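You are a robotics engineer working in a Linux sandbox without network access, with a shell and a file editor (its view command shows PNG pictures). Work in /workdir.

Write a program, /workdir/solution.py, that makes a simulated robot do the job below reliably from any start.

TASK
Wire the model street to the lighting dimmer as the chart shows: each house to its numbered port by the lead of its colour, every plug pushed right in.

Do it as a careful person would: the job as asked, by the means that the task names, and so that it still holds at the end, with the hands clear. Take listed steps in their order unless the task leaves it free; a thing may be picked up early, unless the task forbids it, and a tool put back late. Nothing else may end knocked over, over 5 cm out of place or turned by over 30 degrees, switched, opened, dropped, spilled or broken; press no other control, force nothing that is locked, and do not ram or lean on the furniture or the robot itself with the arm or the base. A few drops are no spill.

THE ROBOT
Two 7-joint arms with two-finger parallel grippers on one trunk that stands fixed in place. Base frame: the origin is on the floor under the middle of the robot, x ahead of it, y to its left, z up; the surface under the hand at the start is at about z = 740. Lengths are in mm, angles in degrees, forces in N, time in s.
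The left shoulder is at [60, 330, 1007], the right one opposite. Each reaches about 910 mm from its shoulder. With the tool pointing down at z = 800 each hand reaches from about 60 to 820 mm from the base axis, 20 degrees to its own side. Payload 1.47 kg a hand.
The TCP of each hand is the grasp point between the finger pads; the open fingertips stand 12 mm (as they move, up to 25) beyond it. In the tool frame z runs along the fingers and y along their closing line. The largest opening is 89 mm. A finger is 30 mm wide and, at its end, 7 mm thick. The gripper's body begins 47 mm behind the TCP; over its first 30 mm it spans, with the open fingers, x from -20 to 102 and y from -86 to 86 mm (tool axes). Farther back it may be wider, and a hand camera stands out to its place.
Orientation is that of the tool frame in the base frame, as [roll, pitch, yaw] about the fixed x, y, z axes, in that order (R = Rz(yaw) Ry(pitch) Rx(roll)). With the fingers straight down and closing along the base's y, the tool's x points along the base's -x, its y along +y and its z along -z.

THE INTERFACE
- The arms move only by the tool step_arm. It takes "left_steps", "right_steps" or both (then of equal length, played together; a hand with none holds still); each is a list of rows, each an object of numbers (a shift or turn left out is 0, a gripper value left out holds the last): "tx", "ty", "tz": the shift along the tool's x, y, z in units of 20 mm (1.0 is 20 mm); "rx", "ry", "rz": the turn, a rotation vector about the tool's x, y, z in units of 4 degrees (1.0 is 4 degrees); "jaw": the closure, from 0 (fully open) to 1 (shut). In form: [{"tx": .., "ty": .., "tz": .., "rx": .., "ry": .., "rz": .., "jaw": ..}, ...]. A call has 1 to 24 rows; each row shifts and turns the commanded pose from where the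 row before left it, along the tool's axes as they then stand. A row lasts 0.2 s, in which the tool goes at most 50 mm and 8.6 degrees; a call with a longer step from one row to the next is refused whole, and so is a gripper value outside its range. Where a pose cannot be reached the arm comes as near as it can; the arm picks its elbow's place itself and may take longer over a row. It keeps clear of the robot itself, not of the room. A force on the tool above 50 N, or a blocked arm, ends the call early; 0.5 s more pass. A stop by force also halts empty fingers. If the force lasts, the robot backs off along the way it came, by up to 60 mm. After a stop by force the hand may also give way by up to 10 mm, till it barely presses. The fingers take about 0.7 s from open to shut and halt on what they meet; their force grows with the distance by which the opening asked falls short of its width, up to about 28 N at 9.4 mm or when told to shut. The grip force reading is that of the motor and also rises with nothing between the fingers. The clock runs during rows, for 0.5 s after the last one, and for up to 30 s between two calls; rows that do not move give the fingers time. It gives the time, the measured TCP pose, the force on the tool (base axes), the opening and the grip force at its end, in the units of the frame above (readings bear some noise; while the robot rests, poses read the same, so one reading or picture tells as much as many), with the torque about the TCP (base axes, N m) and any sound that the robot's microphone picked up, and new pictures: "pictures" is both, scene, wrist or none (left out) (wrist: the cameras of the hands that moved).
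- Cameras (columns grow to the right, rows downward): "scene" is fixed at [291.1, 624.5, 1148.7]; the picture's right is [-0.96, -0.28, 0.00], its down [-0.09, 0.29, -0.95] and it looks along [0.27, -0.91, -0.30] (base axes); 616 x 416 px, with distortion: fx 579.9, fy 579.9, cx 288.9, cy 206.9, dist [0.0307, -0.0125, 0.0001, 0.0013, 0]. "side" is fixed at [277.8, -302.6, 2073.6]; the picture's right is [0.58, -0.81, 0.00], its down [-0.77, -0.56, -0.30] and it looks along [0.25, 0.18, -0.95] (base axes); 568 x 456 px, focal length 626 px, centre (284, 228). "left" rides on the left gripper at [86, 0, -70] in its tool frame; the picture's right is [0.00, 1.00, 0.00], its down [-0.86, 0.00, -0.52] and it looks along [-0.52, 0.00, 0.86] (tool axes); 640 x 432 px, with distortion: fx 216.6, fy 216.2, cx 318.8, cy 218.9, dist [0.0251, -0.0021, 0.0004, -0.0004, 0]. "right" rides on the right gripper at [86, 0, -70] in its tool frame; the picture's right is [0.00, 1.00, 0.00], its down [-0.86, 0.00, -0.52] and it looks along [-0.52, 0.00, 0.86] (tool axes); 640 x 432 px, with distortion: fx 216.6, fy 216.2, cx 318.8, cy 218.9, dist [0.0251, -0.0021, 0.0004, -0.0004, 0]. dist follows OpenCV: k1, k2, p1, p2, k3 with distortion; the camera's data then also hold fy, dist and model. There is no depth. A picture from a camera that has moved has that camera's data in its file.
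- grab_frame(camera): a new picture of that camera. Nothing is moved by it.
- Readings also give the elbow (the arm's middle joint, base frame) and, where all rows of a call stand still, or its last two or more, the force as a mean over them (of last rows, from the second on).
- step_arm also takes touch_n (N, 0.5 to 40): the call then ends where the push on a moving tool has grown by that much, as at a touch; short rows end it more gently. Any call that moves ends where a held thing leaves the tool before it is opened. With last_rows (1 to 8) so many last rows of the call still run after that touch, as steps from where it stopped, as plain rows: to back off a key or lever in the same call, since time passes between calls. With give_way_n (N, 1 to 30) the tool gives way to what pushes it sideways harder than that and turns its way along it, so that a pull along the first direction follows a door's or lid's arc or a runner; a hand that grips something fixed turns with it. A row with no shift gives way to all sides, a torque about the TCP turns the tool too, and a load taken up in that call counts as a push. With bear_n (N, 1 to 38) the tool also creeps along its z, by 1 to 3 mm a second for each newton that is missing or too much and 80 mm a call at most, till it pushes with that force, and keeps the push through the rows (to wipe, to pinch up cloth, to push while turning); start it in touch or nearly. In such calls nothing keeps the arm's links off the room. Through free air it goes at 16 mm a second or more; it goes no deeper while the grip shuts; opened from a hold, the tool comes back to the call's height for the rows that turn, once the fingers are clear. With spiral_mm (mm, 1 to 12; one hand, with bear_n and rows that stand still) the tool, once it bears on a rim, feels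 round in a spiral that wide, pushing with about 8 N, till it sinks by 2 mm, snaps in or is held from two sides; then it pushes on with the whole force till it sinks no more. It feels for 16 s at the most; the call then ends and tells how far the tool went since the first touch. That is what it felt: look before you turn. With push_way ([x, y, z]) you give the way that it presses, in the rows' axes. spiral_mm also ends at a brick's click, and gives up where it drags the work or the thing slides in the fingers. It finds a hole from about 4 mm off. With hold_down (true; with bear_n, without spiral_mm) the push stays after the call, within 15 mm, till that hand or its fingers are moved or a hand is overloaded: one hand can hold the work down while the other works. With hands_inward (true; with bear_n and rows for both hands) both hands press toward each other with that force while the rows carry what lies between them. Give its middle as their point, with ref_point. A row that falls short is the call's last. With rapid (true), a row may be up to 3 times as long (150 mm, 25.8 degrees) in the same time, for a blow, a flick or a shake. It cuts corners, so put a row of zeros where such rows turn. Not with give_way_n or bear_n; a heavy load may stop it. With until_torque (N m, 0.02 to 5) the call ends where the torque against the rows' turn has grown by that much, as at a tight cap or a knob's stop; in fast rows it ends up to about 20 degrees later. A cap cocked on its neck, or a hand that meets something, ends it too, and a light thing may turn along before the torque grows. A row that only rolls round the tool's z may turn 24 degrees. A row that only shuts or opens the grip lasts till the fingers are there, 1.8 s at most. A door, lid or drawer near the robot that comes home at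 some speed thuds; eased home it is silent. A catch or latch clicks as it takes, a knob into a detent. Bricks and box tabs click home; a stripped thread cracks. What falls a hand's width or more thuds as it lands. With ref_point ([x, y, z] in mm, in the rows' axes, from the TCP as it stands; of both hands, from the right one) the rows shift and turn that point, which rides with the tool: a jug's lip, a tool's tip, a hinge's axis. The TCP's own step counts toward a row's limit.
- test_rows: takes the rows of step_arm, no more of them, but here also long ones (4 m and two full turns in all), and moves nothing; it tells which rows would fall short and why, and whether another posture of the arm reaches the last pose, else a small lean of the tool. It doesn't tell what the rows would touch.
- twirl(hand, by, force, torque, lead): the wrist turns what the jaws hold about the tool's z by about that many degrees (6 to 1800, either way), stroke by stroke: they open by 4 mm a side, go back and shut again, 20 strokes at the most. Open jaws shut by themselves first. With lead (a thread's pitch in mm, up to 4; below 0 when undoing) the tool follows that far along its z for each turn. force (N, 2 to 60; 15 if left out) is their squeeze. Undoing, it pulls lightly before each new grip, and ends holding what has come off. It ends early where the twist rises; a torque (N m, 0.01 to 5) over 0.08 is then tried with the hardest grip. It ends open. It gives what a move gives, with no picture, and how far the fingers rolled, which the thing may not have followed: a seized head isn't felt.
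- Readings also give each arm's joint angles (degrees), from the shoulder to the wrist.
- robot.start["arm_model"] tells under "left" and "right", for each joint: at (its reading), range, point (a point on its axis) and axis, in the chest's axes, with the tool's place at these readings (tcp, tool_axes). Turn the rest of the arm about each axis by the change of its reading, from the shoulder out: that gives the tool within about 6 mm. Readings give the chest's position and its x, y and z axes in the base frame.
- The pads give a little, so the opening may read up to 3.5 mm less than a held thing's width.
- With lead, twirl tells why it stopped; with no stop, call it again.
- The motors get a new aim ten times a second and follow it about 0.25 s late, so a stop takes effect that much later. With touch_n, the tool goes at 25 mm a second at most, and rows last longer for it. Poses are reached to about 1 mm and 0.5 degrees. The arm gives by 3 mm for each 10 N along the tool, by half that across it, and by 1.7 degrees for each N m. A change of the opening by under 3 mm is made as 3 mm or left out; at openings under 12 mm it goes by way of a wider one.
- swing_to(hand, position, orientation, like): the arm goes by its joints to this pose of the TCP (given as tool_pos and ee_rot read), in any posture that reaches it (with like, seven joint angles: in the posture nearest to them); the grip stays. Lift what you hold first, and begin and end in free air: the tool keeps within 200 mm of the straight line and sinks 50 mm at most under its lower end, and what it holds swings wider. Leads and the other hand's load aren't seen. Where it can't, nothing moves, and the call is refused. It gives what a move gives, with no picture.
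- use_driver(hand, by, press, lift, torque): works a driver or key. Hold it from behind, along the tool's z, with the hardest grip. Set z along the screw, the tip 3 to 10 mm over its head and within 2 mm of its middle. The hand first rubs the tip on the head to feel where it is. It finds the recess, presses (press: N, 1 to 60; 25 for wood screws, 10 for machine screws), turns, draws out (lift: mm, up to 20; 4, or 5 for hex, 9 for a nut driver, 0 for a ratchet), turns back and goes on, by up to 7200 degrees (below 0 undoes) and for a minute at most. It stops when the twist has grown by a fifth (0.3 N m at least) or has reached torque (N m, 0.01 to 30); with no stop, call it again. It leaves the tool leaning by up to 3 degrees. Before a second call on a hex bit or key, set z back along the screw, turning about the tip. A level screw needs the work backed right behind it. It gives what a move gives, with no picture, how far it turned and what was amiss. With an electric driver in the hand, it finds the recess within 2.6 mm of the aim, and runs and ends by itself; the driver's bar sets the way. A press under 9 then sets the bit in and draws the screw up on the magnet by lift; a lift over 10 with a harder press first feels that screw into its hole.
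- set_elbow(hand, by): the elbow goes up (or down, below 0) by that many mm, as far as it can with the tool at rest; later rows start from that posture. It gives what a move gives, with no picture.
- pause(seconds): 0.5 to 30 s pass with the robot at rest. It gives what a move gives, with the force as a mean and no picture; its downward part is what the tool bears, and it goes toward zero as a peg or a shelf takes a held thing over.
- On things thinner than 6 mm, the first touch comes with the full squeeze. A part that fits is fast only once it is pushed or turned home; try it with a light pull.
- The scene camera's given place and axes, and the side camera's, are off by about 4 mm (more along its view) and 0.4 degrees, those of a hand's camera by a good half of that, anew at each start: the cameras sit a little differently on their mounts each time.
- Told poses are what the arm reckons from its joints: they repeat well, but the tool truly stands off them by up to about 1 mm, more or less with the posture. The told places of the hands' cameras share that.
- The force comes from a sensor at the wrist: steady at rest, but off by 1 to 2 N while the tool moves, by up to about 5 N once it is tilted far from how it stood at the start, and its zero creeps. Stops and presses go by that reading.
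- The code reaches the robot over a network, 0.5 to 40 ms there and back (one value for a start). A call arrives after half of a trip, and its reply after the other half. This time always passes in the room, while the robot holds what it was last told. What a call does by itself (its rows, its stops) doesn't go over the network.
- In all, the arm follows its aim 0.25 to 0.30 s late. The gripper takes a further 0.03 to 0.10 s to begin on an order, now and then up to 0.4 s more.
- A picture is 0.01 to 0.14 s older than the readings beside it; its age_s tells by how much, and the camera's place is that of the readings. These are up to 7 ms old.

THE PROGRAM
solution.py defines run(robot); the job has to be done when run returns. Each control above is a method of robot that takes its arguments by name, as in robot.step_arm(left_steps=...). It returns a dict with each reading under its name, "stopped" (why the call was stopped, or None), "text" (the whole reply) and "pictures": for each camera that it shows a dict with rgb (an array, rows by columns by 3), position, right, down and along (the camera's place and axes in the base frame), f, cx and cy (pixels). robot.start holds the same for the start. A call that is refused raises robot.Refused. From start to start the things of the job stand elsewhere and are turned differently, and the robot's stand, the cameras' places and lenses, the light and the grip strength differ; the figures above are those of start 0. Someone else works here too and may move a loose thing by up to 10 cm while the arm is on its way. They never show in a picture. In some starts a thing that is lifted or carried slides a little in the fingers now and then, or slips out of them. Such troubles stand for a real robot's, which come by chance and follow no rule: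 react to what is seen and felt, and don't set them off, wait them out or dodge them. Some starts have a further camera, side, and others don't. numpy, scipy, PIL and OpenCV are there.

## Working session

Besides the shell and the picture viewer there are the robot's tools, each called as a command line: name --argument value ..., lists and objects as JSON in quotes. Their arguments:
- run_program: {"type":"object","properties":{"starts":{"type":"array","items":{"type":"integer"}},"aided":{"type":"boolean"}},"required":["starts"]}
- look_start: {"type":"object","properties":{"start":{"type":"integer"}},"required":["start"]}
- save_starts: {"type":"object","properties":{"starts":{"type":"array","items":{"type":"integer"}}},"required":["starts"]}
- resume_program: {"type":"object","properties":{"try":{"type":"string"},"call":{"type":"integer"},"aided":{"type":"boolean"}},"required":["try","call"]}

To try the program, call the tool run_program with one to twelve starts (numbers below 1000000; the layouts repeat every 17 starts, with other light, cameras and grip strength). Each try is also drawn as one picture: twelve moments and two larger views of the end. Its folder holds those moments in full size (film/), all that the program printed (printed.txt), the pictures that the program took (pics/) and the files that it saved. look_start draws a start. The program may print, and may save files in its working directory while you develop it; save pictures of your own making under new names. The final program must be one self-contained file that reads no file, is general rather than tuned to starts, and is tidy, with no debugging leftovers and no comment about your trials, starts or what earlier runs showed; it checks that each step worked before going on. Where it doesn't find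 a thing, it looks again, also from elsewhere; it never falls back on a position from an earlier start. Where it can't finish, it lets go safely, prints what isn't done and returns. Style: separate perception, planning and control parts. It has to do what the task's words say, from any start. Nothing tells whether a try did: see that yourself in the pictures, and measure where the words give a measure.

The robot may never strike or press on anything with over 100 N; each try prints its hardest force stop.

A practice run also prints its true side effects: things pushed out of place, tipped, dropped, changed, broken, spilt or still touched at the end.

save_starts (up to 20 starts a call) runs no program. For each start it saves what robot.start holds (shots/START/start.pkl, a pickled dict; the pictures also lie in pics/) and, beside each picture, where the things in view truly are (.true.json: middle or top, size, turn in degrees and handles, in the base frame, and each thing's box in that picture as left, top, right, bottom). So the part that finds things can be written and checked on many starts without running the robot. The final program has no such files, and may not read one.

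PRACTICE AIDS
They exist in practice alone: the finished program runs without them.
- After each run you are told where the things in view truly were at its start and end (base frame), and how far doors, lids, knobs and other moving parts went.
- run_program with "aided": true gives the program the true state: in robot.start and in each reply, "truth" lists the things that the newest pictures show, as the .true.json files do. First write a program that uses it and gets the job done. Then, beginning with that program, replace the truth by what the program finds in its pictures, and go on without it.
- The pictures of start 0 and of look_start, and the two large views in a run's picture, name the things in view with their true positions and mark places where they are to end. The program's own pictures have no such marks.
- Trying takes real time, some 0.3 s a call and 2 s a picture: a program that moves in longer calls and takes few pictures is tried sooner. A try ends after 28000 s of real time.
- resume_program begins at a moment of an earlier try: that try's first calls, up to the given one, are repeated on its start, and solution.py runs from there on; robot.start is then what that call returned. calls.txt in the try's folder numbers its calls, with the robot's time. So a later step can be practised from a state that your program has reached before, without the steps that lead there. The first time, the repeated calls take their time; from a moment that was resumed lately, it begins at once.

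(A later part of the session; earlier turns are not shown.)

View /workdir/runs/038_start248/film.png

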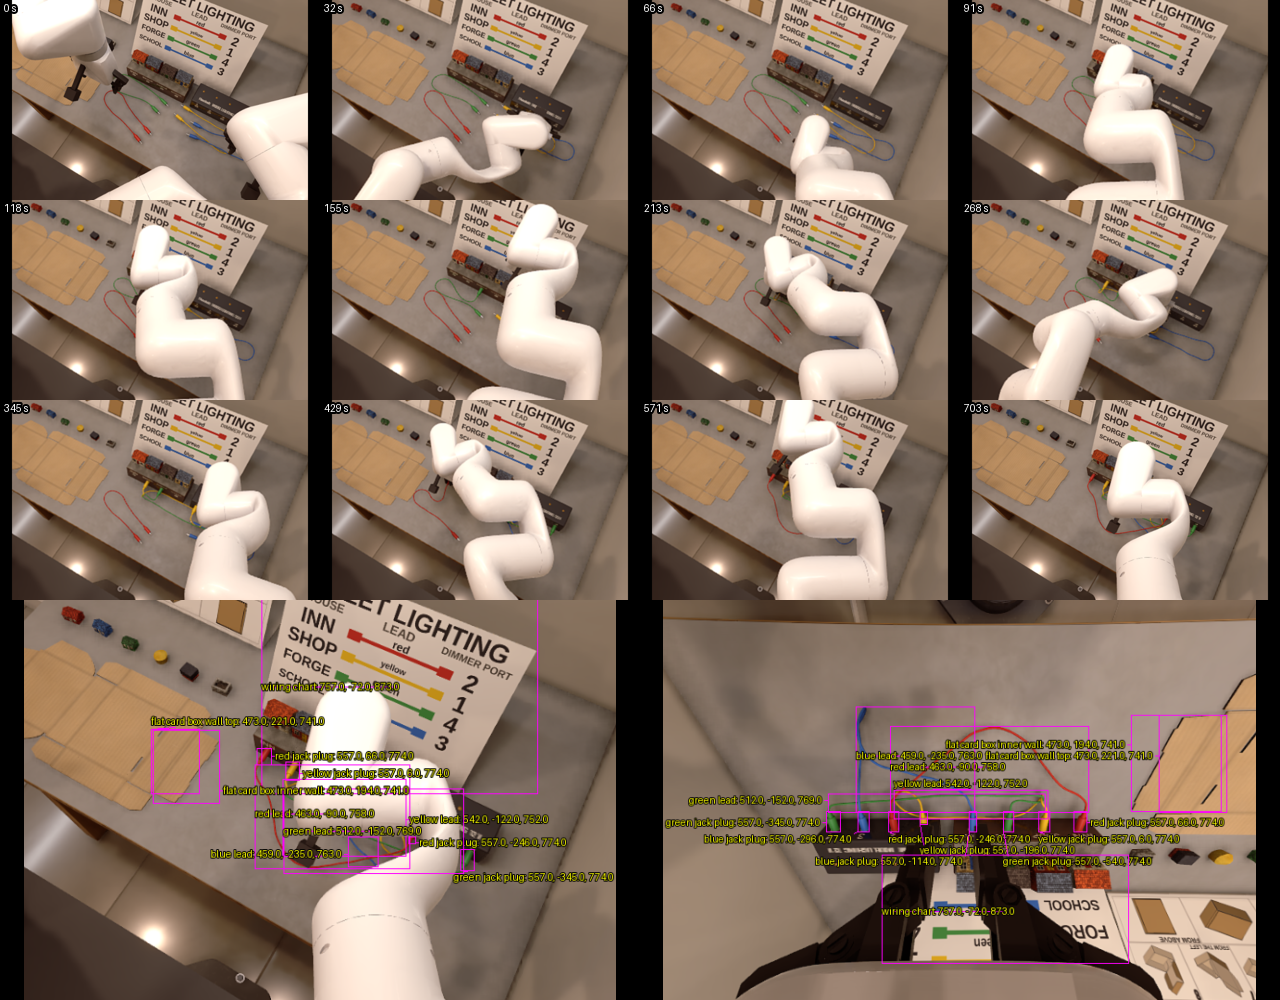

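run_program --starts '[252,253,254,255,256,262,265,269,282,286,287,288]'

```text
start 252: the program ran to its end; ended at 602 s after 279 calls; force stops 0; side effects: none; picture: runs/039_start252/film.png
truly, at the start (base frame, mm): red lead middle [475.0, 100.0, 742.0]; red jack plug middle [490.0, -21.0, 746.0], turned 179.0 degrees; red jack plug middle [444.0, -20.0, 746.0], turned 179.0 degrees; yellow lead middle [562.0, -409.0, 742.0]; yellow jack plug middle [597.0, -285.0, 746.0], turned -26.0 degrees; yellow jack plug middle [638.0, -304.0, 746.0], turned -26.0 degrees; green lead middle [623.0, 77.0, 742.0]; green jack plug middle [640.0, -51.0, 746.0], turned 178.0 degrees; green jack plug middle [595.0, -49.0, 746.0], turned 177.0 degrees; blue lead middle [533.0, -274.0, 742.0]; blue jack plug middle [486.0, -165.0, 746.0], turned 31.0 degrees; blue jack plug middle [525.0, -142.0, 746.0], turned 31.0 degrees; flat card box left front ear middle [467.0, 248.0, 741.0], turned to -0.0 degrees (shut 90.0, open 0.0); flat card box inner wall middle [573.0, 194.0, 741.0], turned to -0.0 degrees (shut 90.0, open 0.0); flat card box wall top middle [573.0, 222.0, 741.0], turned to -0.0 degrees (shut 90.0, open 0.0); flat card box front wall middle [573.0, 249.0, 741.0], turned to 0.0 degrees (shut 90.0, open 0.0)
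truly, at the end (base frame, mm): red lead middle [562.0, -85.0, 754.0]; red jack plug middle [657.0, 66.0, 774.0], turned -90.0 degrees; red jack plug middle [657.0, -246.0, 774.0], turned -90.0 degrees; yellow lead middle [616.0, -119.0, 761.0]; yellow jack plug middle [657.0, 6.0, 774.0], turned -90.0 degrees; yellow jack plug middle [657.0, -196.0, 774.0], turned -90.0 degrees; green lead middle [583.0, -210.0, 759.0]; green jack plug middle [657.0, -54.0, 774.0], turned -90.0 degrees; green jack plug middle [657.0, -346.0, 774.0], turned -90.0 degrees; blue lead middle [593.0, -212.0, 765.0]; blue jack plug middle [657.0, -114.0, 774.0], turned -90.0 degrees; blue jack plug middle [657.0, -296.0, 774.0], turned -90.0 degrees; wiring chart middle [909.0, -198.0, 873.0], turned -92.0 degrees; flat card box inner wall middle [573.0, 194.0, 741.0], turned to 0.0 degrees (shut 90.0, open 0.0); flat card box wall top middle [573.0, 222.0, 741.0], turned to 0.0 degrees (shut 90.0, open 0.0)
truly, parts that move: flat card box left front ear turns from 90 (shut) to 0 (open) degrees: -0 at the start, -0 to -0 on the way, 0 at the end; flat card box inner wall turns from 90 (shut) to 0 (open) degrees: -0 at the start, -0 to -0 on the way, 0 at the end; flat card box wall top turns from 90 (shut) to 0 (open) degrees: -0 at the start, -0 to -0 on the way, 0 at the end; flat card box front wall turns from 90 (shut) to 0 (open) degrees: 0 at the start, 0 to 0 on the way, -0 at the end; flat card box right front ear turns from 90 (shut) to 0 (open) degrees: -0 at the start, -0 to -0 on the way, 0 at the end
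Trying again: the fingers landed on something.

start 253: the program ran to its end; ended at 564 s after 275 calls; force stops 0; side effects: none; picture: runs/039_start253/film.png
truly, at the start (base frame, mm): red lead middle [517.0, -95.0, 742.0]; red jack plug middle [482.0, -220.0, 746.0], turned 154.0 degrees; red jack plug middle [441.0, -200.0, 746.0], turned 154.0 degrees; yellow lead middle [575.0, -487.0, 742.0]; yellow jack plug middle [529.0, -366.0, 746.0], turned 11.0 degrees; yellow jack plug middle [573.0, -358.0, 746.0], turned 11.0 degrees; green lead middle [623.0, -67.0, 742.0]; green jack plug middle [638.0, -195.0, 746.0], turned 176.0 degrees; green jack plug middle [592.0, -192.0, 746.0], turned 176.0 degrees; blue lead middle [467.0, -501.0, 742.0]; blue jack plug middle [439.0, -375.0, 746.0], turned 2.0 degrees; blue jack plug middle [485.0, -373.0, 746.0], turned 2.0 degrees; flat card box inner wall middle [573.0, 94.0, 741.0], turned to 0.0 degrees (shut 90.0, open 0.0); flat card box wall top middle [573.0, 121.0, 741.0], turned to -0.0 degrees (shut 90.0, open 0.0); flat card box left front ear middle [467.0, 148.0, 741.0], turned to -0.0 degrees (shut 90.0, open 0.0); flat card box front wall middle [573.0, 149.0, 741.0], turned to -0.0 degrees (shut 90.0, open 0.0)
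truly, at the end (base frame, mm): red lead middle [571.0, -190.0, 771.0]; red jack plug middle [657.0, -346.0, 774.0], turned -90.0 degrees; red jack plug middle [657.0, -34.0, 774.0], turned -90.0 degrees; yellow lead middle [564.0, -208.0, 752.0]; yellow jack plug middle [657.0, -94.0, 774.0], turned -90.0 degrees; yellow jack plug middle [657.0, -296.0, 774.0], turned -90.0 degrees; green lead middle [555.0, -297.0, 754.0]; green jack plug middle [657.0, -154.0, 774.0], turned -90.0 degrees; green jack plug middle [657.0, -446.0, 774.0], turned -90.0 degrees; blue lead middle [537.0, -306.0, 754.0]; blue jack plug middle [657.0, -214.0, 774.0], turned -90.0 degrees; blue jack plug middle [657.0, -396.0, 774.0], turned -90.0 degrees; flat card box inner wall middle [573.0, 94.0, 741.0], turned to 0.0 degrees (shut 90.0, open 0.0); flat card box wall top middle [573.0, 121.0, 741.0], turned to -0.0 degrees (shut 90.0, open 0.0)
truly, parts that move: flat card box inner wall turns from 90 (shut) to 0 (open) degrees: 0 at the start, 0 to 0 on the way, 0 at the end; flat card box wall top turns from 90 (shut) to 0 (open) degrees: -0 at the start, -0 to -0 on the way, -0 at the end; flat card box left front ear turns from 90 (shut) to 0 (open) degrees: -0 at the start, -0 to -0 on the way, -0 at the end; flat card box front wall turns from 90 (shut) to 0 (open) degrees: -0 at the start, -0 to -0 on the way, -0 at the end; flat card box right front ear turns from 90 (shut) to 0 (open) degrees: -0 at the start, -0 to -0 on the way, -0 at the end

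start 254: the program ran to its end; ended at 609 s after 280 calls; force stops 0; side effects: none; picture: runs/039_start254/film.png
truly, at the start (base frame, mm): red lead middle [479.0, 125.0, 742.0]; red jack plug middle [523.0, 1.0, 746.0], turned 171.0 degrees; red jack plug middle [478.0, 8.0, 746.0], turned 171.0 degrees; yellow lead middle [548.0, -359.0, 742.0]; yellow jack plug middle [572.0, -228.0, 746.0], turned -38.0 degrees; yellow jack plug middle [607.0, -255.0, 746.0], turned -38.0 degrees; green lead middle [604.0, 79.0, 742.0]; green jack plug middle [610.0, -53.0, 746.0], turned 150.0 degrees; green jack plug middle [571.0, -30.0, 746.0], turned 150.0 degrees; blue lead middle [473.0, -440.0, 743.0]; blue jack plug middle [446.0, -335.0, 746.0], turned 13.0 degrees; blue jack plug middle [490.0, -325.0, 746.0], turned 13.0 degrees; flat card box inner wall middle [573.0, 194.0, 741.0], turned to 0.0 degrees (shut 90.0, open 0.0); flat card box left front ear middle [467.0, 248.0, 741.0], turned to -0.0 degrees (shut 90.0, open 0.0); flat card box wall top middle [573.0, 221.0, 741.0], turned to 0.0 degrees (shut 90.0, open 0.0); flat card box front wall middle [573.0, 249.0, 741.0], turned to -0.0 degrees (shut 90.0, open 0.0)
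truly, at the end (base frame, mm): red lead middle [563.0, -94.0, 753.0]; red jack plug middle [657.0, 66.0, 774.0], turned -90.0 degrees; red jack plug middle [657.0, -246.0, 774.0], turned -90.0 degrees; yellow lead middle [558.0, -120.0, 757.0]; yellow jack plug middle [657.0, 6.0, 774.0], turned -90.0 degrees; yellow jack plug middle [657.0, -196.0, 774.0], turned -90.0 degrees; green lead middle [561.0, -190.0, 750.0]; green jack plug middle [657.0, -54.0, 774.0], turned -90.0 degrees; green jack plug middle [657.0, -346.0, 774.0], turned -91.0 degrees; blue lead middle [568.0, -220.0, 755.0]; blue jack plug middle [657.0, -114.0, 774.0], turned -90.0 degrees; blue jack plug middle [657.0, -296.0, 774.0], turned -90.0 degrees; wiring chart middle [923.0, -163.0, 873.0], turned -73.0 degrees; flat card box inner wall middle [573.0, 194.0, 741.0], turned to 0.0 degrees (shut 90.0, open 0.0); flat card box wall top middle [573.0, 221.0, 741.0], turned to 0.0 degrees (shut 90.0, open 0.0)
truly, parts that move: flat card box inner wall turns from 90 (shut) to 0 (open) degrees: 0 at the start, 0 to 0 on the way, 0 at the end; flat card box left front ear turns from 90 (shut) to 0 (open) degrees: -0 at the start, -0 to -0 on the way, 0 at the end; flat card box wall top turns from 90 (shut) to 0 (open) degrees: 0 at the start, 0 to 0 on the way, 0 at the end; flat card box front wall turns from 90 (shut) to 0 (open) degrees: -0 at the start, -0 to -0 on the way, -0 at the end; flat card box right front ear turns from 90 (shut) to 0 (open) degrees: -0 at the start, -0 to -0 on the way, 0 at the end
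Trying again: the fingers landed on something.

start 255: the program ran to its end; ended at 789 s after 351 calls; force stops 0; side effects: none; picture: runs/039_start255/film.png
truly, at the start (base frame, mm): red lead middle [512.0, 50.0, 742.0]; red jack plug middle [488.0, -77.0, 746.0], turned 159.0 degrees; red jack plug middle [446.0, -60.0, 746.0], turned 159.0 degrees; yellow lead middle [581.0, -378.0, 743.0]; yellow jack plug middle [605.0, -251.0, 746.0], turned -21.0 degrees; yellow jack plug middle [648.0, -268.0, 746.0], turned -21.0 degrees; green lead middle [608.0, -46.0, 742.0]; green jack plug middle [635.0, -173.0, 746.0], turned -178.0 degrees; green jack plug middle [590.0, -174.0, 746.0], turned -178.0 degrees; blue lead middle [546.0, -273.0, 742.0]; blue jack plug middle [482.0, -161.0, 746.0], turned 20.0 degrees; blue jack plug middle [525.0, -146.0, 746.0], turned 20.0 degrees; flat card box left front ear middle [467.0, 248.0, 741.0], turned to -0.0 degrees (shut 90.0, open 0.0); flat card box inner wall middle [573.0, 194.0, 741.0], turned to 0.0 degrees (shut 90.0, open 0.0); flat card box wall top middle [573.0, 221.0, 741.0], turned to -0.0 degrees (shut 90.0, open 0.0); flat card box front wall middle [573.0, 249.0, 741.0], turned to -0.0 degrees (shut 90.0, open 0.0)
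truly, at the end (base frame, mm): red lead middle [563.0, -91.0, 756.0]; red jack plug middle [657.0, 66.0, 774.0], turned -90.0 degrees; red jack plug middle [657.0, -246.0, 774.0], turned -90.0 degrees; yellow lead middle [570.0, -111.0, 753.0]; yellow jack plug middle [657.0, 6.0, 774.0], turned -90.0 degrees; yellow jack plug middle [657.0, -196.0, 774.0], turned -90.0 degrees; green lead middle [577.0, -203.0, 752.0]; green jack plug middle [657.0, -54.0, 774.0], turned -90.0 degrees; green jack plug middle [657.0, -346.0, 774.0], turned -90.0 degrees; blue lead middle [567.0, -190.0, 769.0]; blue jack plug middle [657.0, -296.0, 774.0], turned -90.0 degrees; blue jack plug middle [657.0, -114.0, 774.0], turned -90.0 degrees; wiring chart middle [904.0, -117.0, 873.0], turned -80.0 degrees; flat card box inner wall middle [573.0, 194.0, 741.0], turned to 0.0 degrees (shut 90.0, open 0.0); flat card box wall top middle [573.0, 221.0, 741.0], turned to 0.0 degrees (shut 90.0, open 0.0)
truly, parts that move: flat card box left front ear turns from 90 (shut) to 0 (open) degrees: -0 at the start, -0 to -0 on the way, 0 at the end; flat card box inner wall turns from 90 (shut) to 0 (open) degrees: 0 at the start, 0 to 0 on the way, 0 at the end; flat card box wall top turns from 90 (shut) to 0 (open) degrees: -0 at the start, -0 to -0 on the way, 0 at the end; flat card box front wall turns from 90 (shut) to 0 (open) degrees: -0 at the start, -0 to -0 on the way, -0 at the end; flat card box right front ear turns from 90 (shut) to 0 (open) degrees: -0 at the start, -0 to -0 on the way, 0 at the end
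Trying again: the arm has no room for this move.
Trying again: there is no room to grasp the yellow plug.
Trying again: the fingers landed on something.

start 256: the program ran to its end; ended at 628 s after 294 calls; force stops 0; side effects: none; picture: runs/039_start256/film.png
truly, at the start (base frame, mm): red lead middle [409.0, 61.0, 742.0]; red jack plug middle [443.0, -64.0, 746.0], turned -175.0 degrees; red jack plug middle [398.0, -68.0, 746.0], turned -175.0 degrees; yellow lead middle [594.0, -299.0, 743.0]; yellow jack plug middle [564.0, -192.0, 746.0], turned 35.0 degrees; yellow jack plug middle [600.0, -167.0, 746.0], turned 34.0 degrees; green lead middle [569.0, 43.0, 742.0]; green jack plug middle [553.0, -89.0, 746.0], turned 151.0 degrees; green jack plug middle [514.0, -67.0, 746.0], turned 151.0 degrees; blue lead middle [476.0, -364.0, 742.0]; blue jack plug middle [424.0, -246.0, 746.0], turned 13.0 degrees; blue jack plug middle [468.0, -235.0, 746.0], turned 13.0 degrees; flat card box inner wall middle [523.0, 194.0, 741.0], turned to 0.0 degrees (shut 90.0, open 0.0); flat card box left front ear middle [417.0, 248.0, 741.0], turned to -0.0 degrees (shut 90.0, open 0.0); flat card box wall top middle [523.0, 221.0, 741.0], turned to -0.0 degrees (shut 90.0, open 0.0); flat card box front wall middle [523.0, 249.0, 741.0], turned to -0.0 degrees (shut 90.0, open 0.0)
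truly, at the end (base frame, mm): red lead middle [511.0, -88.0, 755.0]; red jack plug middle [607.0, 66.0, 774.0], turned -90.0 degrees; red jack plug middle [607.0, -246.0, 774.0], turned -90.0 degrees; yellow lead middle [589.0, -105.0, 763.0]; yellow jack plug middle [607.0, -196.0, 774.0], turned -90.0 degrees; yellow jack plug middle [607.0, 6.0, 774.0], turned -90.0 degrees; green lead middle [513.0, -192.0, 755.0]; green jack plug middle [607.0, -54.0, 774.0], turned -90.0 degrees; green jack plug middle [607.0, -346.0, 774.0], turned -90.0 degrees; blue lead middle [546.0, -224.0, 764.0]; blue jack plug middle [607.0, -114.0, 774.0], turned -90.0 degrees; blue jack plug middle [607.0, -296.0, 774.0], turned -89.0 degrees; wiring chart middle [860.0, -168.0, 873.0], turned -96.0 degrees; flat card box inner wall middle [523.0, 194.0, 741.0], turned to 0.0 degrees (shut 90.0, open 0.0); flat card box wall top middle [523.0, 221.0, 741.0], turned to -0.0 degrees (shut 90.0, open 0.0)
truly, parts that move: flat card box inner wall turns from 90 (shut) to 0 (open) degrees: 0 at the start, 0 to 0 on the way, 0 at the end; flat card box left front ear turns from 90 (shut) to 0 (open) degrees: -0 at the start, -0 to -0 on the way, -0 at the end; flat card box wall top turns from 90 (shut) to 0 (open) degrees: -0 at the start, -0 to -0 on the way, -0 at the end; flat card box front wall turns from 90 (shut) to 0 (open) degrees: -0 at the start, -0 to -0 on the way, -0 at the end; flat card box right front ear turns from 90 (shut) to 0 (open) degrees: -0 at the start, -0 to -0 on the way, -0 at the end
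Trying again: the fingers do not hold what they should.
Trying again: the fingers do not hold what they should.

start 262: the program ran to its end; ended at 624 s after 292 calls; force stops 0; side effects: none; picture: runs/039_start262/film.png
truly, at the start (base frame, mm): red lead middle [540.0, 81.0, 743.0]; red jack plug middle [514.0, -47.0, 746.0], turned 158.0 degrees; red jack plug middle [471.0, -27.0, 746.0], turned 160.0 degrees; yellow lead middle [562.0, -420.0, 743.0]; yellow jack plug middle [549.0, -294.0, 746.0], turned -26.0 degrees; yellow jack plug middle [589.0, -313.0, 746.0], turned -26.0 degrees; green lead middle [502.0, 53.0, 743.0]; green jack plug middle [602.0, -31.0, 746.0], turned -141.0 degrees; green jack plug middle [566.0, -58.0, 746.0], turned -143.0 degrees; blue lead middle [601.0, -338.0, 742.0]; blue jack plug middle [582.0, -211.0, 746.0], turned -2.0 degrees; blue jack plug middle [628.0, -212.0, 746.0], turned -2.0 degrees; flat card box inner wall middle [573.0, 194.0, 741.0], turned to 0.0 degrees (shut 90.0, open 0.0); flat card box left front ear middle [467.0, 248.0, 741.0], turned to -0.0 degrees (shut 90.0, open 0.0); flat card box wall top middle [573.0, 221.0, 741.0], turned to -0.0 degrees (shut 90.0, open 0.0); flat card box front wall middle [573.0, 249.0, 741.0], turned to -0.0 degrees (shut 90.0, open 0.0)
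truly, at the end (base frame, mm): red lead middle [608.0, -69.0, 753.0]; red jack plug middle [657.0, -246.0, 774.0], turned -90.0 degrees; red jack plug middle [657.0, 66.0, 774.0], turned -90.0 degrees; yellow lead middle [570.0, -129.0, 760.0]; yellow jack plug middle [657.0, -196.0, 774.0], turned -90.0 degrees; yellow jack plug middle [657.0, 6.0, 774.0], turned -90.0 degrees; green lead middle [559.0, -185.0, 753.0]; green jack plug middle [657.0, -54.0, 774.0], turned -90.0 degrees; green jack plug middle [657.0, -346.0, 774.0], turned -91.0 degrees; blue lead middle [575.0, -204.0, 752.0]; blue jack plug middle [657.0, -114.0, 774.0], turned -90.0 degrees; blue jack plug middle [657.0, -296.0, 774.0], turned -90.0 degrees; flat card box inner wall middle [573.0, 194.0, 741.0], turned to 0.0 degrees (shut 90.0, open 0.0); wiring chart middle [918.0, -225.0, 873.0], turned -101.0 degrees; flat card box wall top middle [573.0, 221.0, 741.0], turned to -0.0 degrees (shut 90.0, open 0.0)
truly, parts that move: flat card box inner wall turns from 90 (shut) to 0 (open) degrees: 0 at the start, 0 to 0 on the way, 0 at the end; flat card box left front ear turns from 90 (shut) to 0 (open) degrees: -0 at the start, -0 to -0 on the way, -0 at the end; flat card box wall top turns from 90 (shut) to 0 (open) degrees: -0 at the start, -0 to -0 on the way, -0 at the end; flat card box front wall turns from 90 (shut) to 0 (open) degrees: -0 at the start, -0 to -0 on the way, -0 at the end; flat card box right front ear turns from 90 (shut) to 0 (open) degrees: -0 at the start, -0 to -0 on the way, -0 at the end

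start 265: the program ran to its end; ended at 666 s after 335 calls; force stops 0; side effects: none; picture: runs/039_start265/film.png
truly, at the start (base frame, mm): red lead middle [433.0, 42.0, 742.0]; red jack plug middle [409.0, -84.0, 746.0], turned 159.0 degrees; red jack plug middle [366.0, -68.0, 746.0], turned 159.0 degrees; yellow lead middle [513.0, -287.0, 743.0]; yellow jack plug middle [509.0, -157.0, 746.0], turned -14.0 degrees; yellow jack plug middle [555.0, -166.0, 746.0], turned -6.0 degrees; green lead middle [529.0, 48.0, 742.0]; green jack plug middle [536.0, -83.0, 746.0], turned 163.0 degrees; green jack plug middle [493.0, -70.0, 746.0], turned 163.0 degrees; blue lead middle [505.0, -355.0, 743.0]; blue jack plug middle [470.0, -233.0, 746.0], turned 6.0 degrees; blue jack plug middle [515.0, -225.0, 746.0], turned -2.0 degrees; flat card box inner wall middle [473.0, 194.0, 741.0], turned to 0.0 degrees (shut 90.0, open 0.0); flat card box wall top middle [473.0, 221.0, 741.0], turned to -0.0 degrees (shut 90.0, open 0.0); flat card box left front ear middle [367.0, 248.0, 741.0], turned to -0.0 degrees (shut 90.0, open 0.0); flat card box front wall middle [473.0, 249.0, 741.0], turned to -0.0 degrees (shut 90.0, open 0.0)
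truly, at the end (base frame, mm): red lead middle [463.0, -91.0, 757.0]; red jack plug middle [557.0, 66.0, 774.0], turned -90.0 degrees; red jack plug middle [557.0, -246.0, 774.0], turned -90.0 degrees; yellow lead middle [542.0, -122.0, 752.0]; yellow jack plug middle [557.0, -196.0, 774.0], turned -91.0 degrees; yellow jack plug middle [557.0, 5.0, 774.0], turned -88.0 degrees; green lead middle [517.0, -152.0, 771.0]; green jack plug middle [557.0, -54.0, 774.0], turned -91.0 degrees; green jack plug middle [557.0, -346.0, 774.0], turned -91.0 degrees; blue lead middle [465.0, -239.0, 762.0]; blue jack plug middle [557.0, -114.0, 774.0], turned -90.0 degrees; blue jack plug middle [557.0, -296.0, 774.0], turned -89.0 degrees; wiring chart middle [757.0, -73.0, 873.0], turned -89.0 degrees; flat card box inner wall middle [473.0, 194.0, 741.0], turned to 0.0 degrees (shut 90.0, open 0.0); flat card box wall top middle [473.0, 221.0, 741.0], turned to 0.0 degrees (shut 90.0, open 0.0)
truly, parts that move: flat card box inner wall turns from 90 (shut) to 0 (open) degrees: 0 at the start, 0 to 0 on the way, 0 at the end; flat card box wall top turns from 90 (shut) to 0 (open) degrees: -0 at the start, -0 to -0 on the way, 0 at the end; flat card box left front ear turns from 90 (shut) to 0 (open) degrees: -0 at the start, -0 to -0 on the way, 0 at the end; flat card box front wall turns from 90 (shut) to 0 (open) degrees: -0 at the start, -0 to -0 on the way, -0 at the end; flat card box right front ear turns from 90 (shut) to 0 (open) degrees: -0 at the start, -0 to -0 on the way, 0 at the end
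Trying again: there is no room to grasp the blue plug.
Trying again: there is no room to grasp the blue plug.

start 269: the program ran to its end; ended at 596 s after 283 calls; force stops 0; side effects: none; picture: runs/039_start269/film.png
truly, at the start (base frame, mm): red lead middle [475.0, 100.0, 742.0]; red jack plug middle [490.0, -22.0, 746.0], turned 179.0 degrees; red jack plug middle [444.0, -21.0, 746.0], turned 179.0 degrees; yellow lead middle [562.0, -409.0, 742.0]; yellow jack plug middle [597.0, -285.0, 746.0], turned -26.0 degrees; yellow jack plug middle [638.0, -305.0, 746.0], turned -26.0 degrees; green lead middle [623.0, 77.0, 742.0]; green jack plug middle [640.0, -51.0, 746.0], turned 178.0 degrees; green jack plug middle [595.0, -49.0, 746.0], turned 177.0 degrees; blue lead middle [533.0, -274.0, 742.0]; blue jack plug middle [486.0, -165.0, 746.0], turned 31.0 degrees; blue jack plug middle [525.0, -142.0, 746.0], turned 31.0 degrees; flat card box inner wall middle [573.0, 194.0, 741.0], turned to -0.0 degrees (shut 90.0, open 0.0); flat card box left front ear middle [467.0, 248.0, 741.0], turned to -0.0 degrees (shut 90.0, open 0.0); flat card box wall top middle [573.0, 221.0, 741.0], turned to -0.0 degrees (shut 90.0, open 0.0); flat card box front wall middle [573.0, 249.0, 741.0], turned to 0.0 degrees (shut 90.0, open 0.0)
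truly, at the end (base frame, mm): red lead middle [561.0, -94.0, 754.0]; red jack plug middle [657.0, 66.0, 774.0], turned -90.0 degrees; red jack plug middle [657.0, -246.0, 774.0], turned -90.0 degrees; yellow lead middle [619.0, -119.0, 761.0]; yellow jack plug middle [657.0, 6.0, 774.0], turned -90.0 degrees; yellow jack plug middle [657.0, -196.0, 774.0], turned -90.0 degrees; green lead middle [580.0, -214.0, 758.0]; green jack plug middle [657.0, -54.0, 774.0], turned -90.0 degrees; green jack plug middle [657.0, -346.0, 774.0], turned -90.0 degrees; blue lead middle [587.0, -204.0, 761.0]; blue jack plug middle [657.0, -114.0, 774.0], turned -90.0 degrees; blue jack plug middle [657.0, -296.0, 774.0], turned -90.0 degrees; wiring chart middle [908.0, -198.0, 873.0], turned -92.0 degrees; flat card box inner wall middle [573.0, 194.0, 741.0], turned to 0.0 degrees (shut 90.0, open 0.0); flat card box wall top middle [573.0, 221.0, 741.0], turned to 0.0 degrees (shut 90.0, open 0.0)
truly, parts that move: flat card box inner wall turns from 90 (shut) to 0 (open) degrees: -0 at the start, -0 to -0 on the way, 0 at the end; flat card box left front ear turns from 90 (shut) to 0 (open) degrees: -0 at the start, -0 to -0 on the way, 0 at the end; flat card box wall top turns from 90 (shut) to 0 (open) degrees: -0 at the start, -0 to -0 on the way, 0 at the end; flat card box front wall turns from 90 (shut) to 0 (open) degrees: 0 at the start, 0 to 0 on the way, -0 at the end; flat card box right front ear turns from 90 (shut) to 0 (open) degrees: -0 at the start, -0 to -0 on the way, 0 at the end
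Trying again: the fingers landed on something.

start 282: the program ran to its end; ended at 681 s after 332 calls; force stops 0; side effects: none; picture: runs/039_start282/film.png
truly, at the start (base frame, mm): red lead middle [433.0, 42.0, 742.0]; red jack plug middle [409.0, -84.0, 746.0], turned 159.0 degrees; red jack plug middle [366.0, -68.0, 746.0], turned 159.0 degrees; yellow lead middle [513.0, -287.0, 743.0]; yellow jack plug middle [509.0, -157.0, 746.0], turned -14.0 degrees; yellow jack plug middle [555.0, -166.0, 746.0], turned -6.0 degrees; green lead middle [529.0, 48.0, 742.0]; green jack plug middle [536.0, -83.0, 746.0], turned 163.0 degrees; green jack plug middle [493.0, -70.0, 746.0], turned 163.0 degrees; blue lead middle [505.0, -355.0, 743.0]; blue jack plug middle [470.0, -233.0, 746.0], turned 6.0 degrees; blue jack plug middle [515.0, -225.0, 746.0], turned -2.0 degrees; flat card box inner wall middle [473.0, 194.0, 741.0], turned to 0.0 degrees (shut 90.0, open 0.0); wiring chart middle [757.0, -73.0, 873.0], turned -89.0 degrees; flat card box wall top middle [473.0, 221.0, 741.0], turned to -0.0 degrees (shut 90.0, open 0.0); flat card box front wall middle [473.0, 249.0, 741.0], turned to -0.0 degrees (shut 90.0, open 0.0)
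truly, at the end (base frame, mm): red lead middle [463.0, -91.0, 757.0]; red jack plug middle [557.0, 66.0, 774.0], turned -90.0 degrees; red jack plug middle [557.0, -246.0, 774.0], turned -90.0 degrees; yellow lead middle [542.0, -121.0, 753.0]; yellow jack plug middle [557.0, -196.0, 774.0], turned -91.0 degrees; yellow jack plug middle [557.0, 5.0, 774.0], turned -88.0 degrees; green lead middle [517.0, -153.0, 771.0]; green jack plug middle [557.0, -54.0, 774.0], turned -91.0 degrees; green jack plug middle [557.0, -346.0, 774.0], turned -91.0 degrees; blue lead middle [462.0, -237.0, 762.0]; blue jack plug middle [557.0, -114.0, 774.0], turned -90.0 degrees; blue jack plug middle [557.0, -296.0, 774.0], turned -89.0 degrees; wiring chart middle [757.0, -73.0, 873.0], turned -89.0 degrees; flat card box inner wall middle [473.0, 194.0, 741.0], turned to 0.0 degrees (shut 90.0, open 0.0); flat card box wall top middle [473.0, 221.0, 741.0], turned to 0.0 degrees (shut 90.0, open 0.0)
truly, parts that move: flat card box inner wall turns from 90 (shut) to 0 (open) degrees: 0 at the start, 0 to 0 on the way, 0 at the end; flat card box wall top turns from 90 (shut) to 0 (open) degrees: -0 at the start, -0 to -0 on the way, 0 at the end; flat card box front wall turns from 90 (shut) to 0 (open) degrees: -0 at the start, -0 to -0 on the way, -0 at the end; flat card box left front ear turns from 90 (shut) to 0 (open) degrees: -0 at the start, -0 to -0 on the way, 0 at the end; flat card box right front ear turns from 90 (shut) to 0 (open) degrees: -0 at the start, -0 to -0 on the way, 0 at the end
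Trying again: there is no room to grasp the blue plug.
Trying again: there is no room to grasp the blue plug.

start 286: the program ran to its end; ended at 585 s after 277 calls; force stops 0; side effects: none; picture: runs/039_start286/film.png
truly, at the start (base frame, mm): red lead middle [475.0, 100.0, 742.0]; red jack plug middle [490.0, -21.0, 746.0], turned 179.0 degrees; red jack plug middle [444.0, -20.0, 746.0], turned 179.0 degrees; yellow lead middle [562.0, -409.0, 742.0]; yellow jack plug middle [597.0, -285.0, 746.0], turned -26.0 degrees; yellow jack plug middle [638.0, -304.0, 746.0], turned -26.0 degrees; green lead middle [623.0, 77.0, 742.0]; green jack plug middle [640.0, -51.0, 746.0], turned 178.0 degrees; green jack plug middle [595.0, -49.0, 746.0], turned 177.0 degrees; blue lead middle [533.0, -274.0, 742.0]; blue jack plug middle [486.0, -165.0, 746.0], turned 31.0 degrees; blue jack plug middle [525.0, -142.0, 746.0], turned 31.0 degrees; flat card box inner wall middle [573.0, 194.0, 741.0], turned to -0.0 degrees (shut 90.0, open 0.0); flat card box left front ear middle [467.0, 248.0, 741.0], turned to -0.0 degrees (shut 90.0, open 0.0); flat card box wall top middle [573.0, 222.0, 741.0], turned to -0.0 degrees (shut 90.0, open 0.0); flat card box front wall middle [573.0, 249.0, 741.0], turned to 0.0 degrees (shut 90.0, open 0.0)
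truly, at the end (base frame, mm): red lead middle [561.0, -94.0, 754.0]; red jack plug middle [657.0, 66.0, 774.0], turned -90.0 degrees; red jack plug middle [657.0, -246.0, 774.0], turned -90.0 degrees; yellow lead middle [616.0, -120.0, 761.0]; yellow jack plug middle [657.0, 6.0, 774.0], turned -90.0 degrees; yellow jack plug middle [657.0, -196.0, 774.0], turned -90.0 degrees; green lead middle [580.0, -212.0, 754.0]; green jack plug middle [657.0, -54.0, 774.0], turned -90.0 degrees; green jack plug middle [657.0, -346.0, 774.0], turned -90.0 degrees; blue lead middle [584.0, -203.0, 760.0]; blue jack plug middle [657.0, -114.0, 774.0], turned -90.0 degrees; blue jack plug middle [657.0, -296.0, 774.0], turned -90.0 degrees; wiring chart middle [909.0, -198.0, 873.0], turned -92.0 degrees; flat card box inner wall middle [573.0, 194.0, 741.0], turned to 0.0 degrees (shut 90.0, open 0.0); flat card box wall top middle [573.0, 222.0, 741.0], turned to 0.0 degrees (shut 90.0, open 0.0)
truly, parts that move: flat card box inner wall turns from 90 (shut) to 0 (open) degrees: -0 at the start, -0 to -0 on the way, 0 at the end; flat card box left front ear turns from 90 (shut) to 0 (open) degrees: -0 at the start, -0 to -0 on the way, 0 at the end; flat card box wall top turns from 90 (shut) to 0 (open) degrees: -0 at the start, -0 to -0 on the way, 0 at the end; flat card box front wall turns from 90 (shut) to 0 (open) degrees: 0 at the start, 0 to 0 on the way, -0 at the end; flat card box right front ear turns from 90 (shut) to 0 (open) degrees: -0 at the start, -0 to -0 on the way, 0 at the end

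start 287: the program ran to its end; ended at 579 s after 288 calls; force stops 0; side effects: none; picture: runs/039_start287/film.png
truly, at the start (base frame, mm): red lead middle [517.0, -95.0, 742.0]; red jack plug middle [482.0, -220.0, 746.0], turned 154.0 degrees; red jack plug middle [441.0, -200.0, 746.0], turned 154.0 degrees; yellow lead middle [575.0, -487.0, 742.0]; yellow jack plug middle [529.0, -366.0, 746.0], turned 11.0 degrees; yellow jack plug middle [573.0, -358.0, 746.0], turned 11.0 degrees; green lead middle [623.0, -67.0, 742.0]; green jack plug middle [638.0, -195.0, 746.0], turned 176.0 degrees; green jack plug middle [592.0, -192.0, 746.0], turned 176.0 degrees; blue lead middle [467.0, -501.0, 742.0]; blue jack plug middle [439.0, -375.0, 746.0], turned 2.0 degrees; blue jack plug middle [485.0, -373.0, 746.0], turned 2.0 degrees; flat card box inner wall middle [573.0, 94.0, 741.0], turned to 0.0 degrees (shut 90.0, open 0.0); flat card box left front ear middle [467.0, 148.0, 741.0], turned to -0.0 degrees (shut 90.0, open 0.0); flat card box wall top middle [573.0, 121.0, 741.0], turned to -0.0 degrees (shut 90.0, open 0.0); flat card box front wall middle [573.0, 149.0, 741.0], turned to -0.0 degrees (shut 90.0, open 0.0)
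truly, at the end (base frame, mm): red lead middle [570.0, -190.0, 771.0]; red jack plug middle [657.0, -346.0, 774.0], turned -90.0 degrees; red jack plug middle [657.0, -34.0, 774.0], turned -90.0 degrees; yellow lead middle [563.0, -206.0, 752.0]; yellow jack plug middle [657.0, -94.0, 774.0], turned -90.0 degrees; yellow jack plug middle [657.0, -296.0, 774.0], turned -90.0 degrees; green lead middle [555.0, -295.0, 754.0]; green jack plug middle [657.0, -154.0, 774.0], turned -90.0 degrees; green jack plug middle [657.0, -446.0, 774.0], turned -90.0 degrees; blue lead middle [537.0, -307.0, 754.0]; blue jack plug middle [657.0, -214.0, 774.0], turned -90.0 degrees; blue jack plug middle [657.0, -396.0, 774.0], turned -90.0 degrees; flat card box inner wall middle [573.0, 94.0, 741.0], turned to 0.0 degrees (shut 90.0, open 0.0); flat card box wall top middle [573.0, 121.0, 741.0], turned to -0.0 degrees (shut 90.0, open 0.0)
truly, parts that move: flat card box inner wall turns from 90 (shut) to 0 (open) degrees: 0 at the start, 0 to 0 on the way, 0 at the end; flat card box left front ear turns from 90 (shut) to 0 (open) degrees: -0 at the start, -0 to -0 on the way, -0 at the end; flat card box wall top turns from 90 (shut) to 0 (open) degrees: -0 at the start, -0 to -0 on the way, -0 at the end; flat card box front wall turns from 90 (shut) to 0 (open) degrees: -0 at the start, -0 to -0 on the way, -0 at the end; flat card box right front ear turns from 90 (shut) to 0 (open) degrees: -0 at the start, -0 to -0 on the way, -0 at the end

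start 288: the program ran to its end; ended at 518 s after 255 calls; force stops 0; side effects: none; picture: runs/039_start288/film.png
truly, at the start (base frame, mm): red lead middle [479.0, 125.0, 742.0]; red jack plug middle [523.0, 1.0, 746.0], turned 171.0 degrees; red jack plug middle [478.0, 8.0, 746.0], turned 171.0 degrees; yellow lead middle [548.0, -359.0, 742.0]; yellow jack plug middle [572.0, -228.0, 746.0], turned -38.0 degrees; yellow jack plug middle [607.0, -255.0, 746.0], turned -38.0 degrees; green lead middle [604.0, 79.0, 742.0]; green jack plug middle [610.0, -53.0, 746.0], turned 150.0 degrees; green jack plug middle [571.0, -30.0, 746.0], turned 150.0 degrees; blue lead middle [473.0, -440.0, 743.0]; blue jack plug middle [446.0, -335.0, 746.0], turned 13.0 degrees; blue jack plug middle [490.0, -325.0, 746.0], turned 13.0 degrees; flat card box left front ear middle [467.0, 248.0, 741.0], turned to -0.0 degrees (shut 90.0, open 0.0); flat card box inner wall middle [573.0, 194.0, 741.0], turned to 0.0 degrees (shut 90.0, open 0.0); flat card box wall top middle [573.0, 221.0, 741.0], turned to 0.0 degrees (shut 90.0, open 0.0); flat card box front wall middle [573.0, 249.0, 741.0], turned to -0.0 degrees (shut 90.0, open 0.0)
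truly, at the end (base frame, mm): red lead middle [587.0, -88.0, 765.0]; red jack plug middle [657.0, -246.0, 774.0], turned -90.0 degrees; red jack plug middle [657.0, 66.0, 774.0], turned -90.0 degrees; yellow lead middle [560.0, -113.0, 755.0]; yellow jack plug middle [657.0, 6.0, 774.0], turned -90.0 degrees; yellow jack plug middle [657.0, -196.0, 774.0], turned -90.0 degrees; green lead middle [557.0, -196.0, 751.0]; green jack plug middle [657.0, -54.0, 774.0], turned -90.0 degrees; green jack plug middle [657.0, -346.0, 774.0], turned -90.0 degrees; blue lead middle [568.0, -219.0, 755.0]; blue jack plug middle [657.0, -114.0, 774.0], turned -90.0 degrees; blue jack plug middle [657.0, -296.0, 774.0], turned -90.0 degrees; wiring chart middle [923.0, -163.0, 873.0], turned -73.0 degrees; flat card box inner wall middle [573.0, 194.0, 741.0], turned to 0.0 degrees (shut 90.0, open 0.0); flat card box wall top middle [573.0, 221.0, 741.0], turned to 0.0 degrees (shut 90.0, open 0.0)
truly, parts that move: flat card box left front ear turns from 90 (shut) to 0 (open) degrees: -0 at the start, -0 to -0 on the way, -0 at the end; flat card box inner wall turns from 90 (shut) to 0 (open) degrees: 0 at the start, 0 to 0 on the way, 0 at the end; flat card box wall top turns from 90 (shut) to 0 (open) degrees: 0 at the start, 0 to 0 on the way, 0 at the end; flat card box front wall turns from 90 (shut) to 0 (open) degrees: -0 at the start, -0 to -0 on the way, -0 at the end; flat card box right front ear turns from 90 (shut) to 0 (open) degrees: -0 at the start, -0 to -0 on the way, -0 at the end
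```

View /workdir/runs/039_start255/film.png

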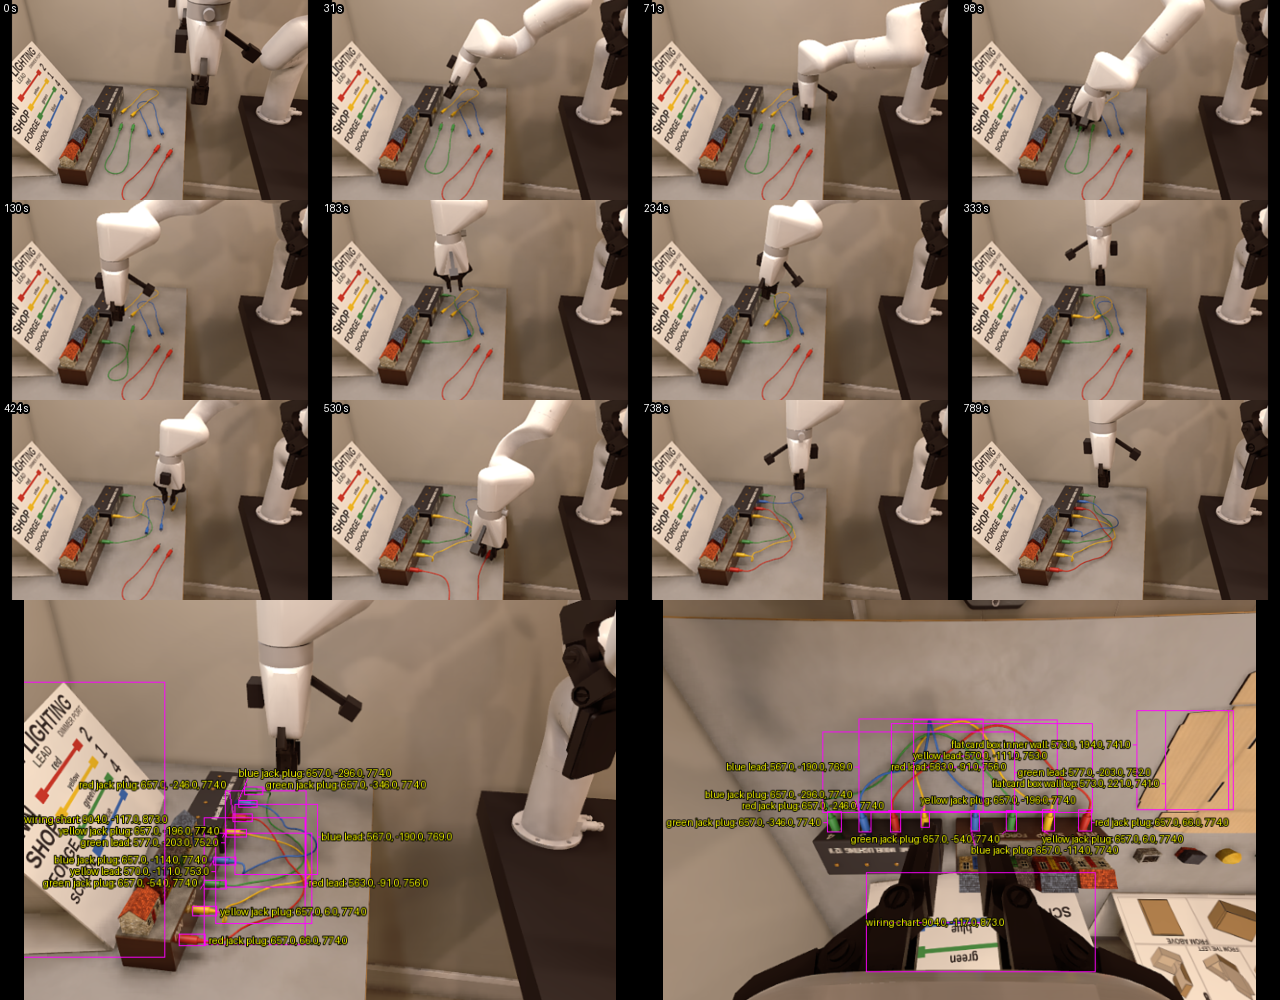

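```bash
cd /workdir && md5sum solution.py sol_v038_final.py && echo "tries with a retry:" && grep -l "Trying again" runs/038_*/printed.txt runs/039_*/printed.txt | wc -l && cat runs/038_*/printed.txt runs/039_*/printed.txt | sort | uniq -c && echo "left/ended lines:" && grep -h -i -E "left the|slip|thud|drop" runs/038_*/calls.txt runs/039_*/calls.txt | head; head -5 runs/039_start255/calls.txt
```

```text
596bcfdc7a400ced16c1c1d9fc0271b9  solution.py
596bcfdc7a400ced16c1c1d9fc0271b9  sol_v038_final.py
tries with a retry:
10
      1 Trying again: the arm has no room for this move.
      2 Trying again: the fingers do not hold what they should.
      6 Trying again: the fingers landed on something.
      6 Trying again: there is no room to grasp the blue plug.
      1 Trying again: there is no room to grasp the yellow plug.
left/ended lines:
1 2.6 s step_arm
2 3.4 s step_arm
3 8.5 s swing_to
4 11.0 s swing_to
5 11.0 s grab_frame
```

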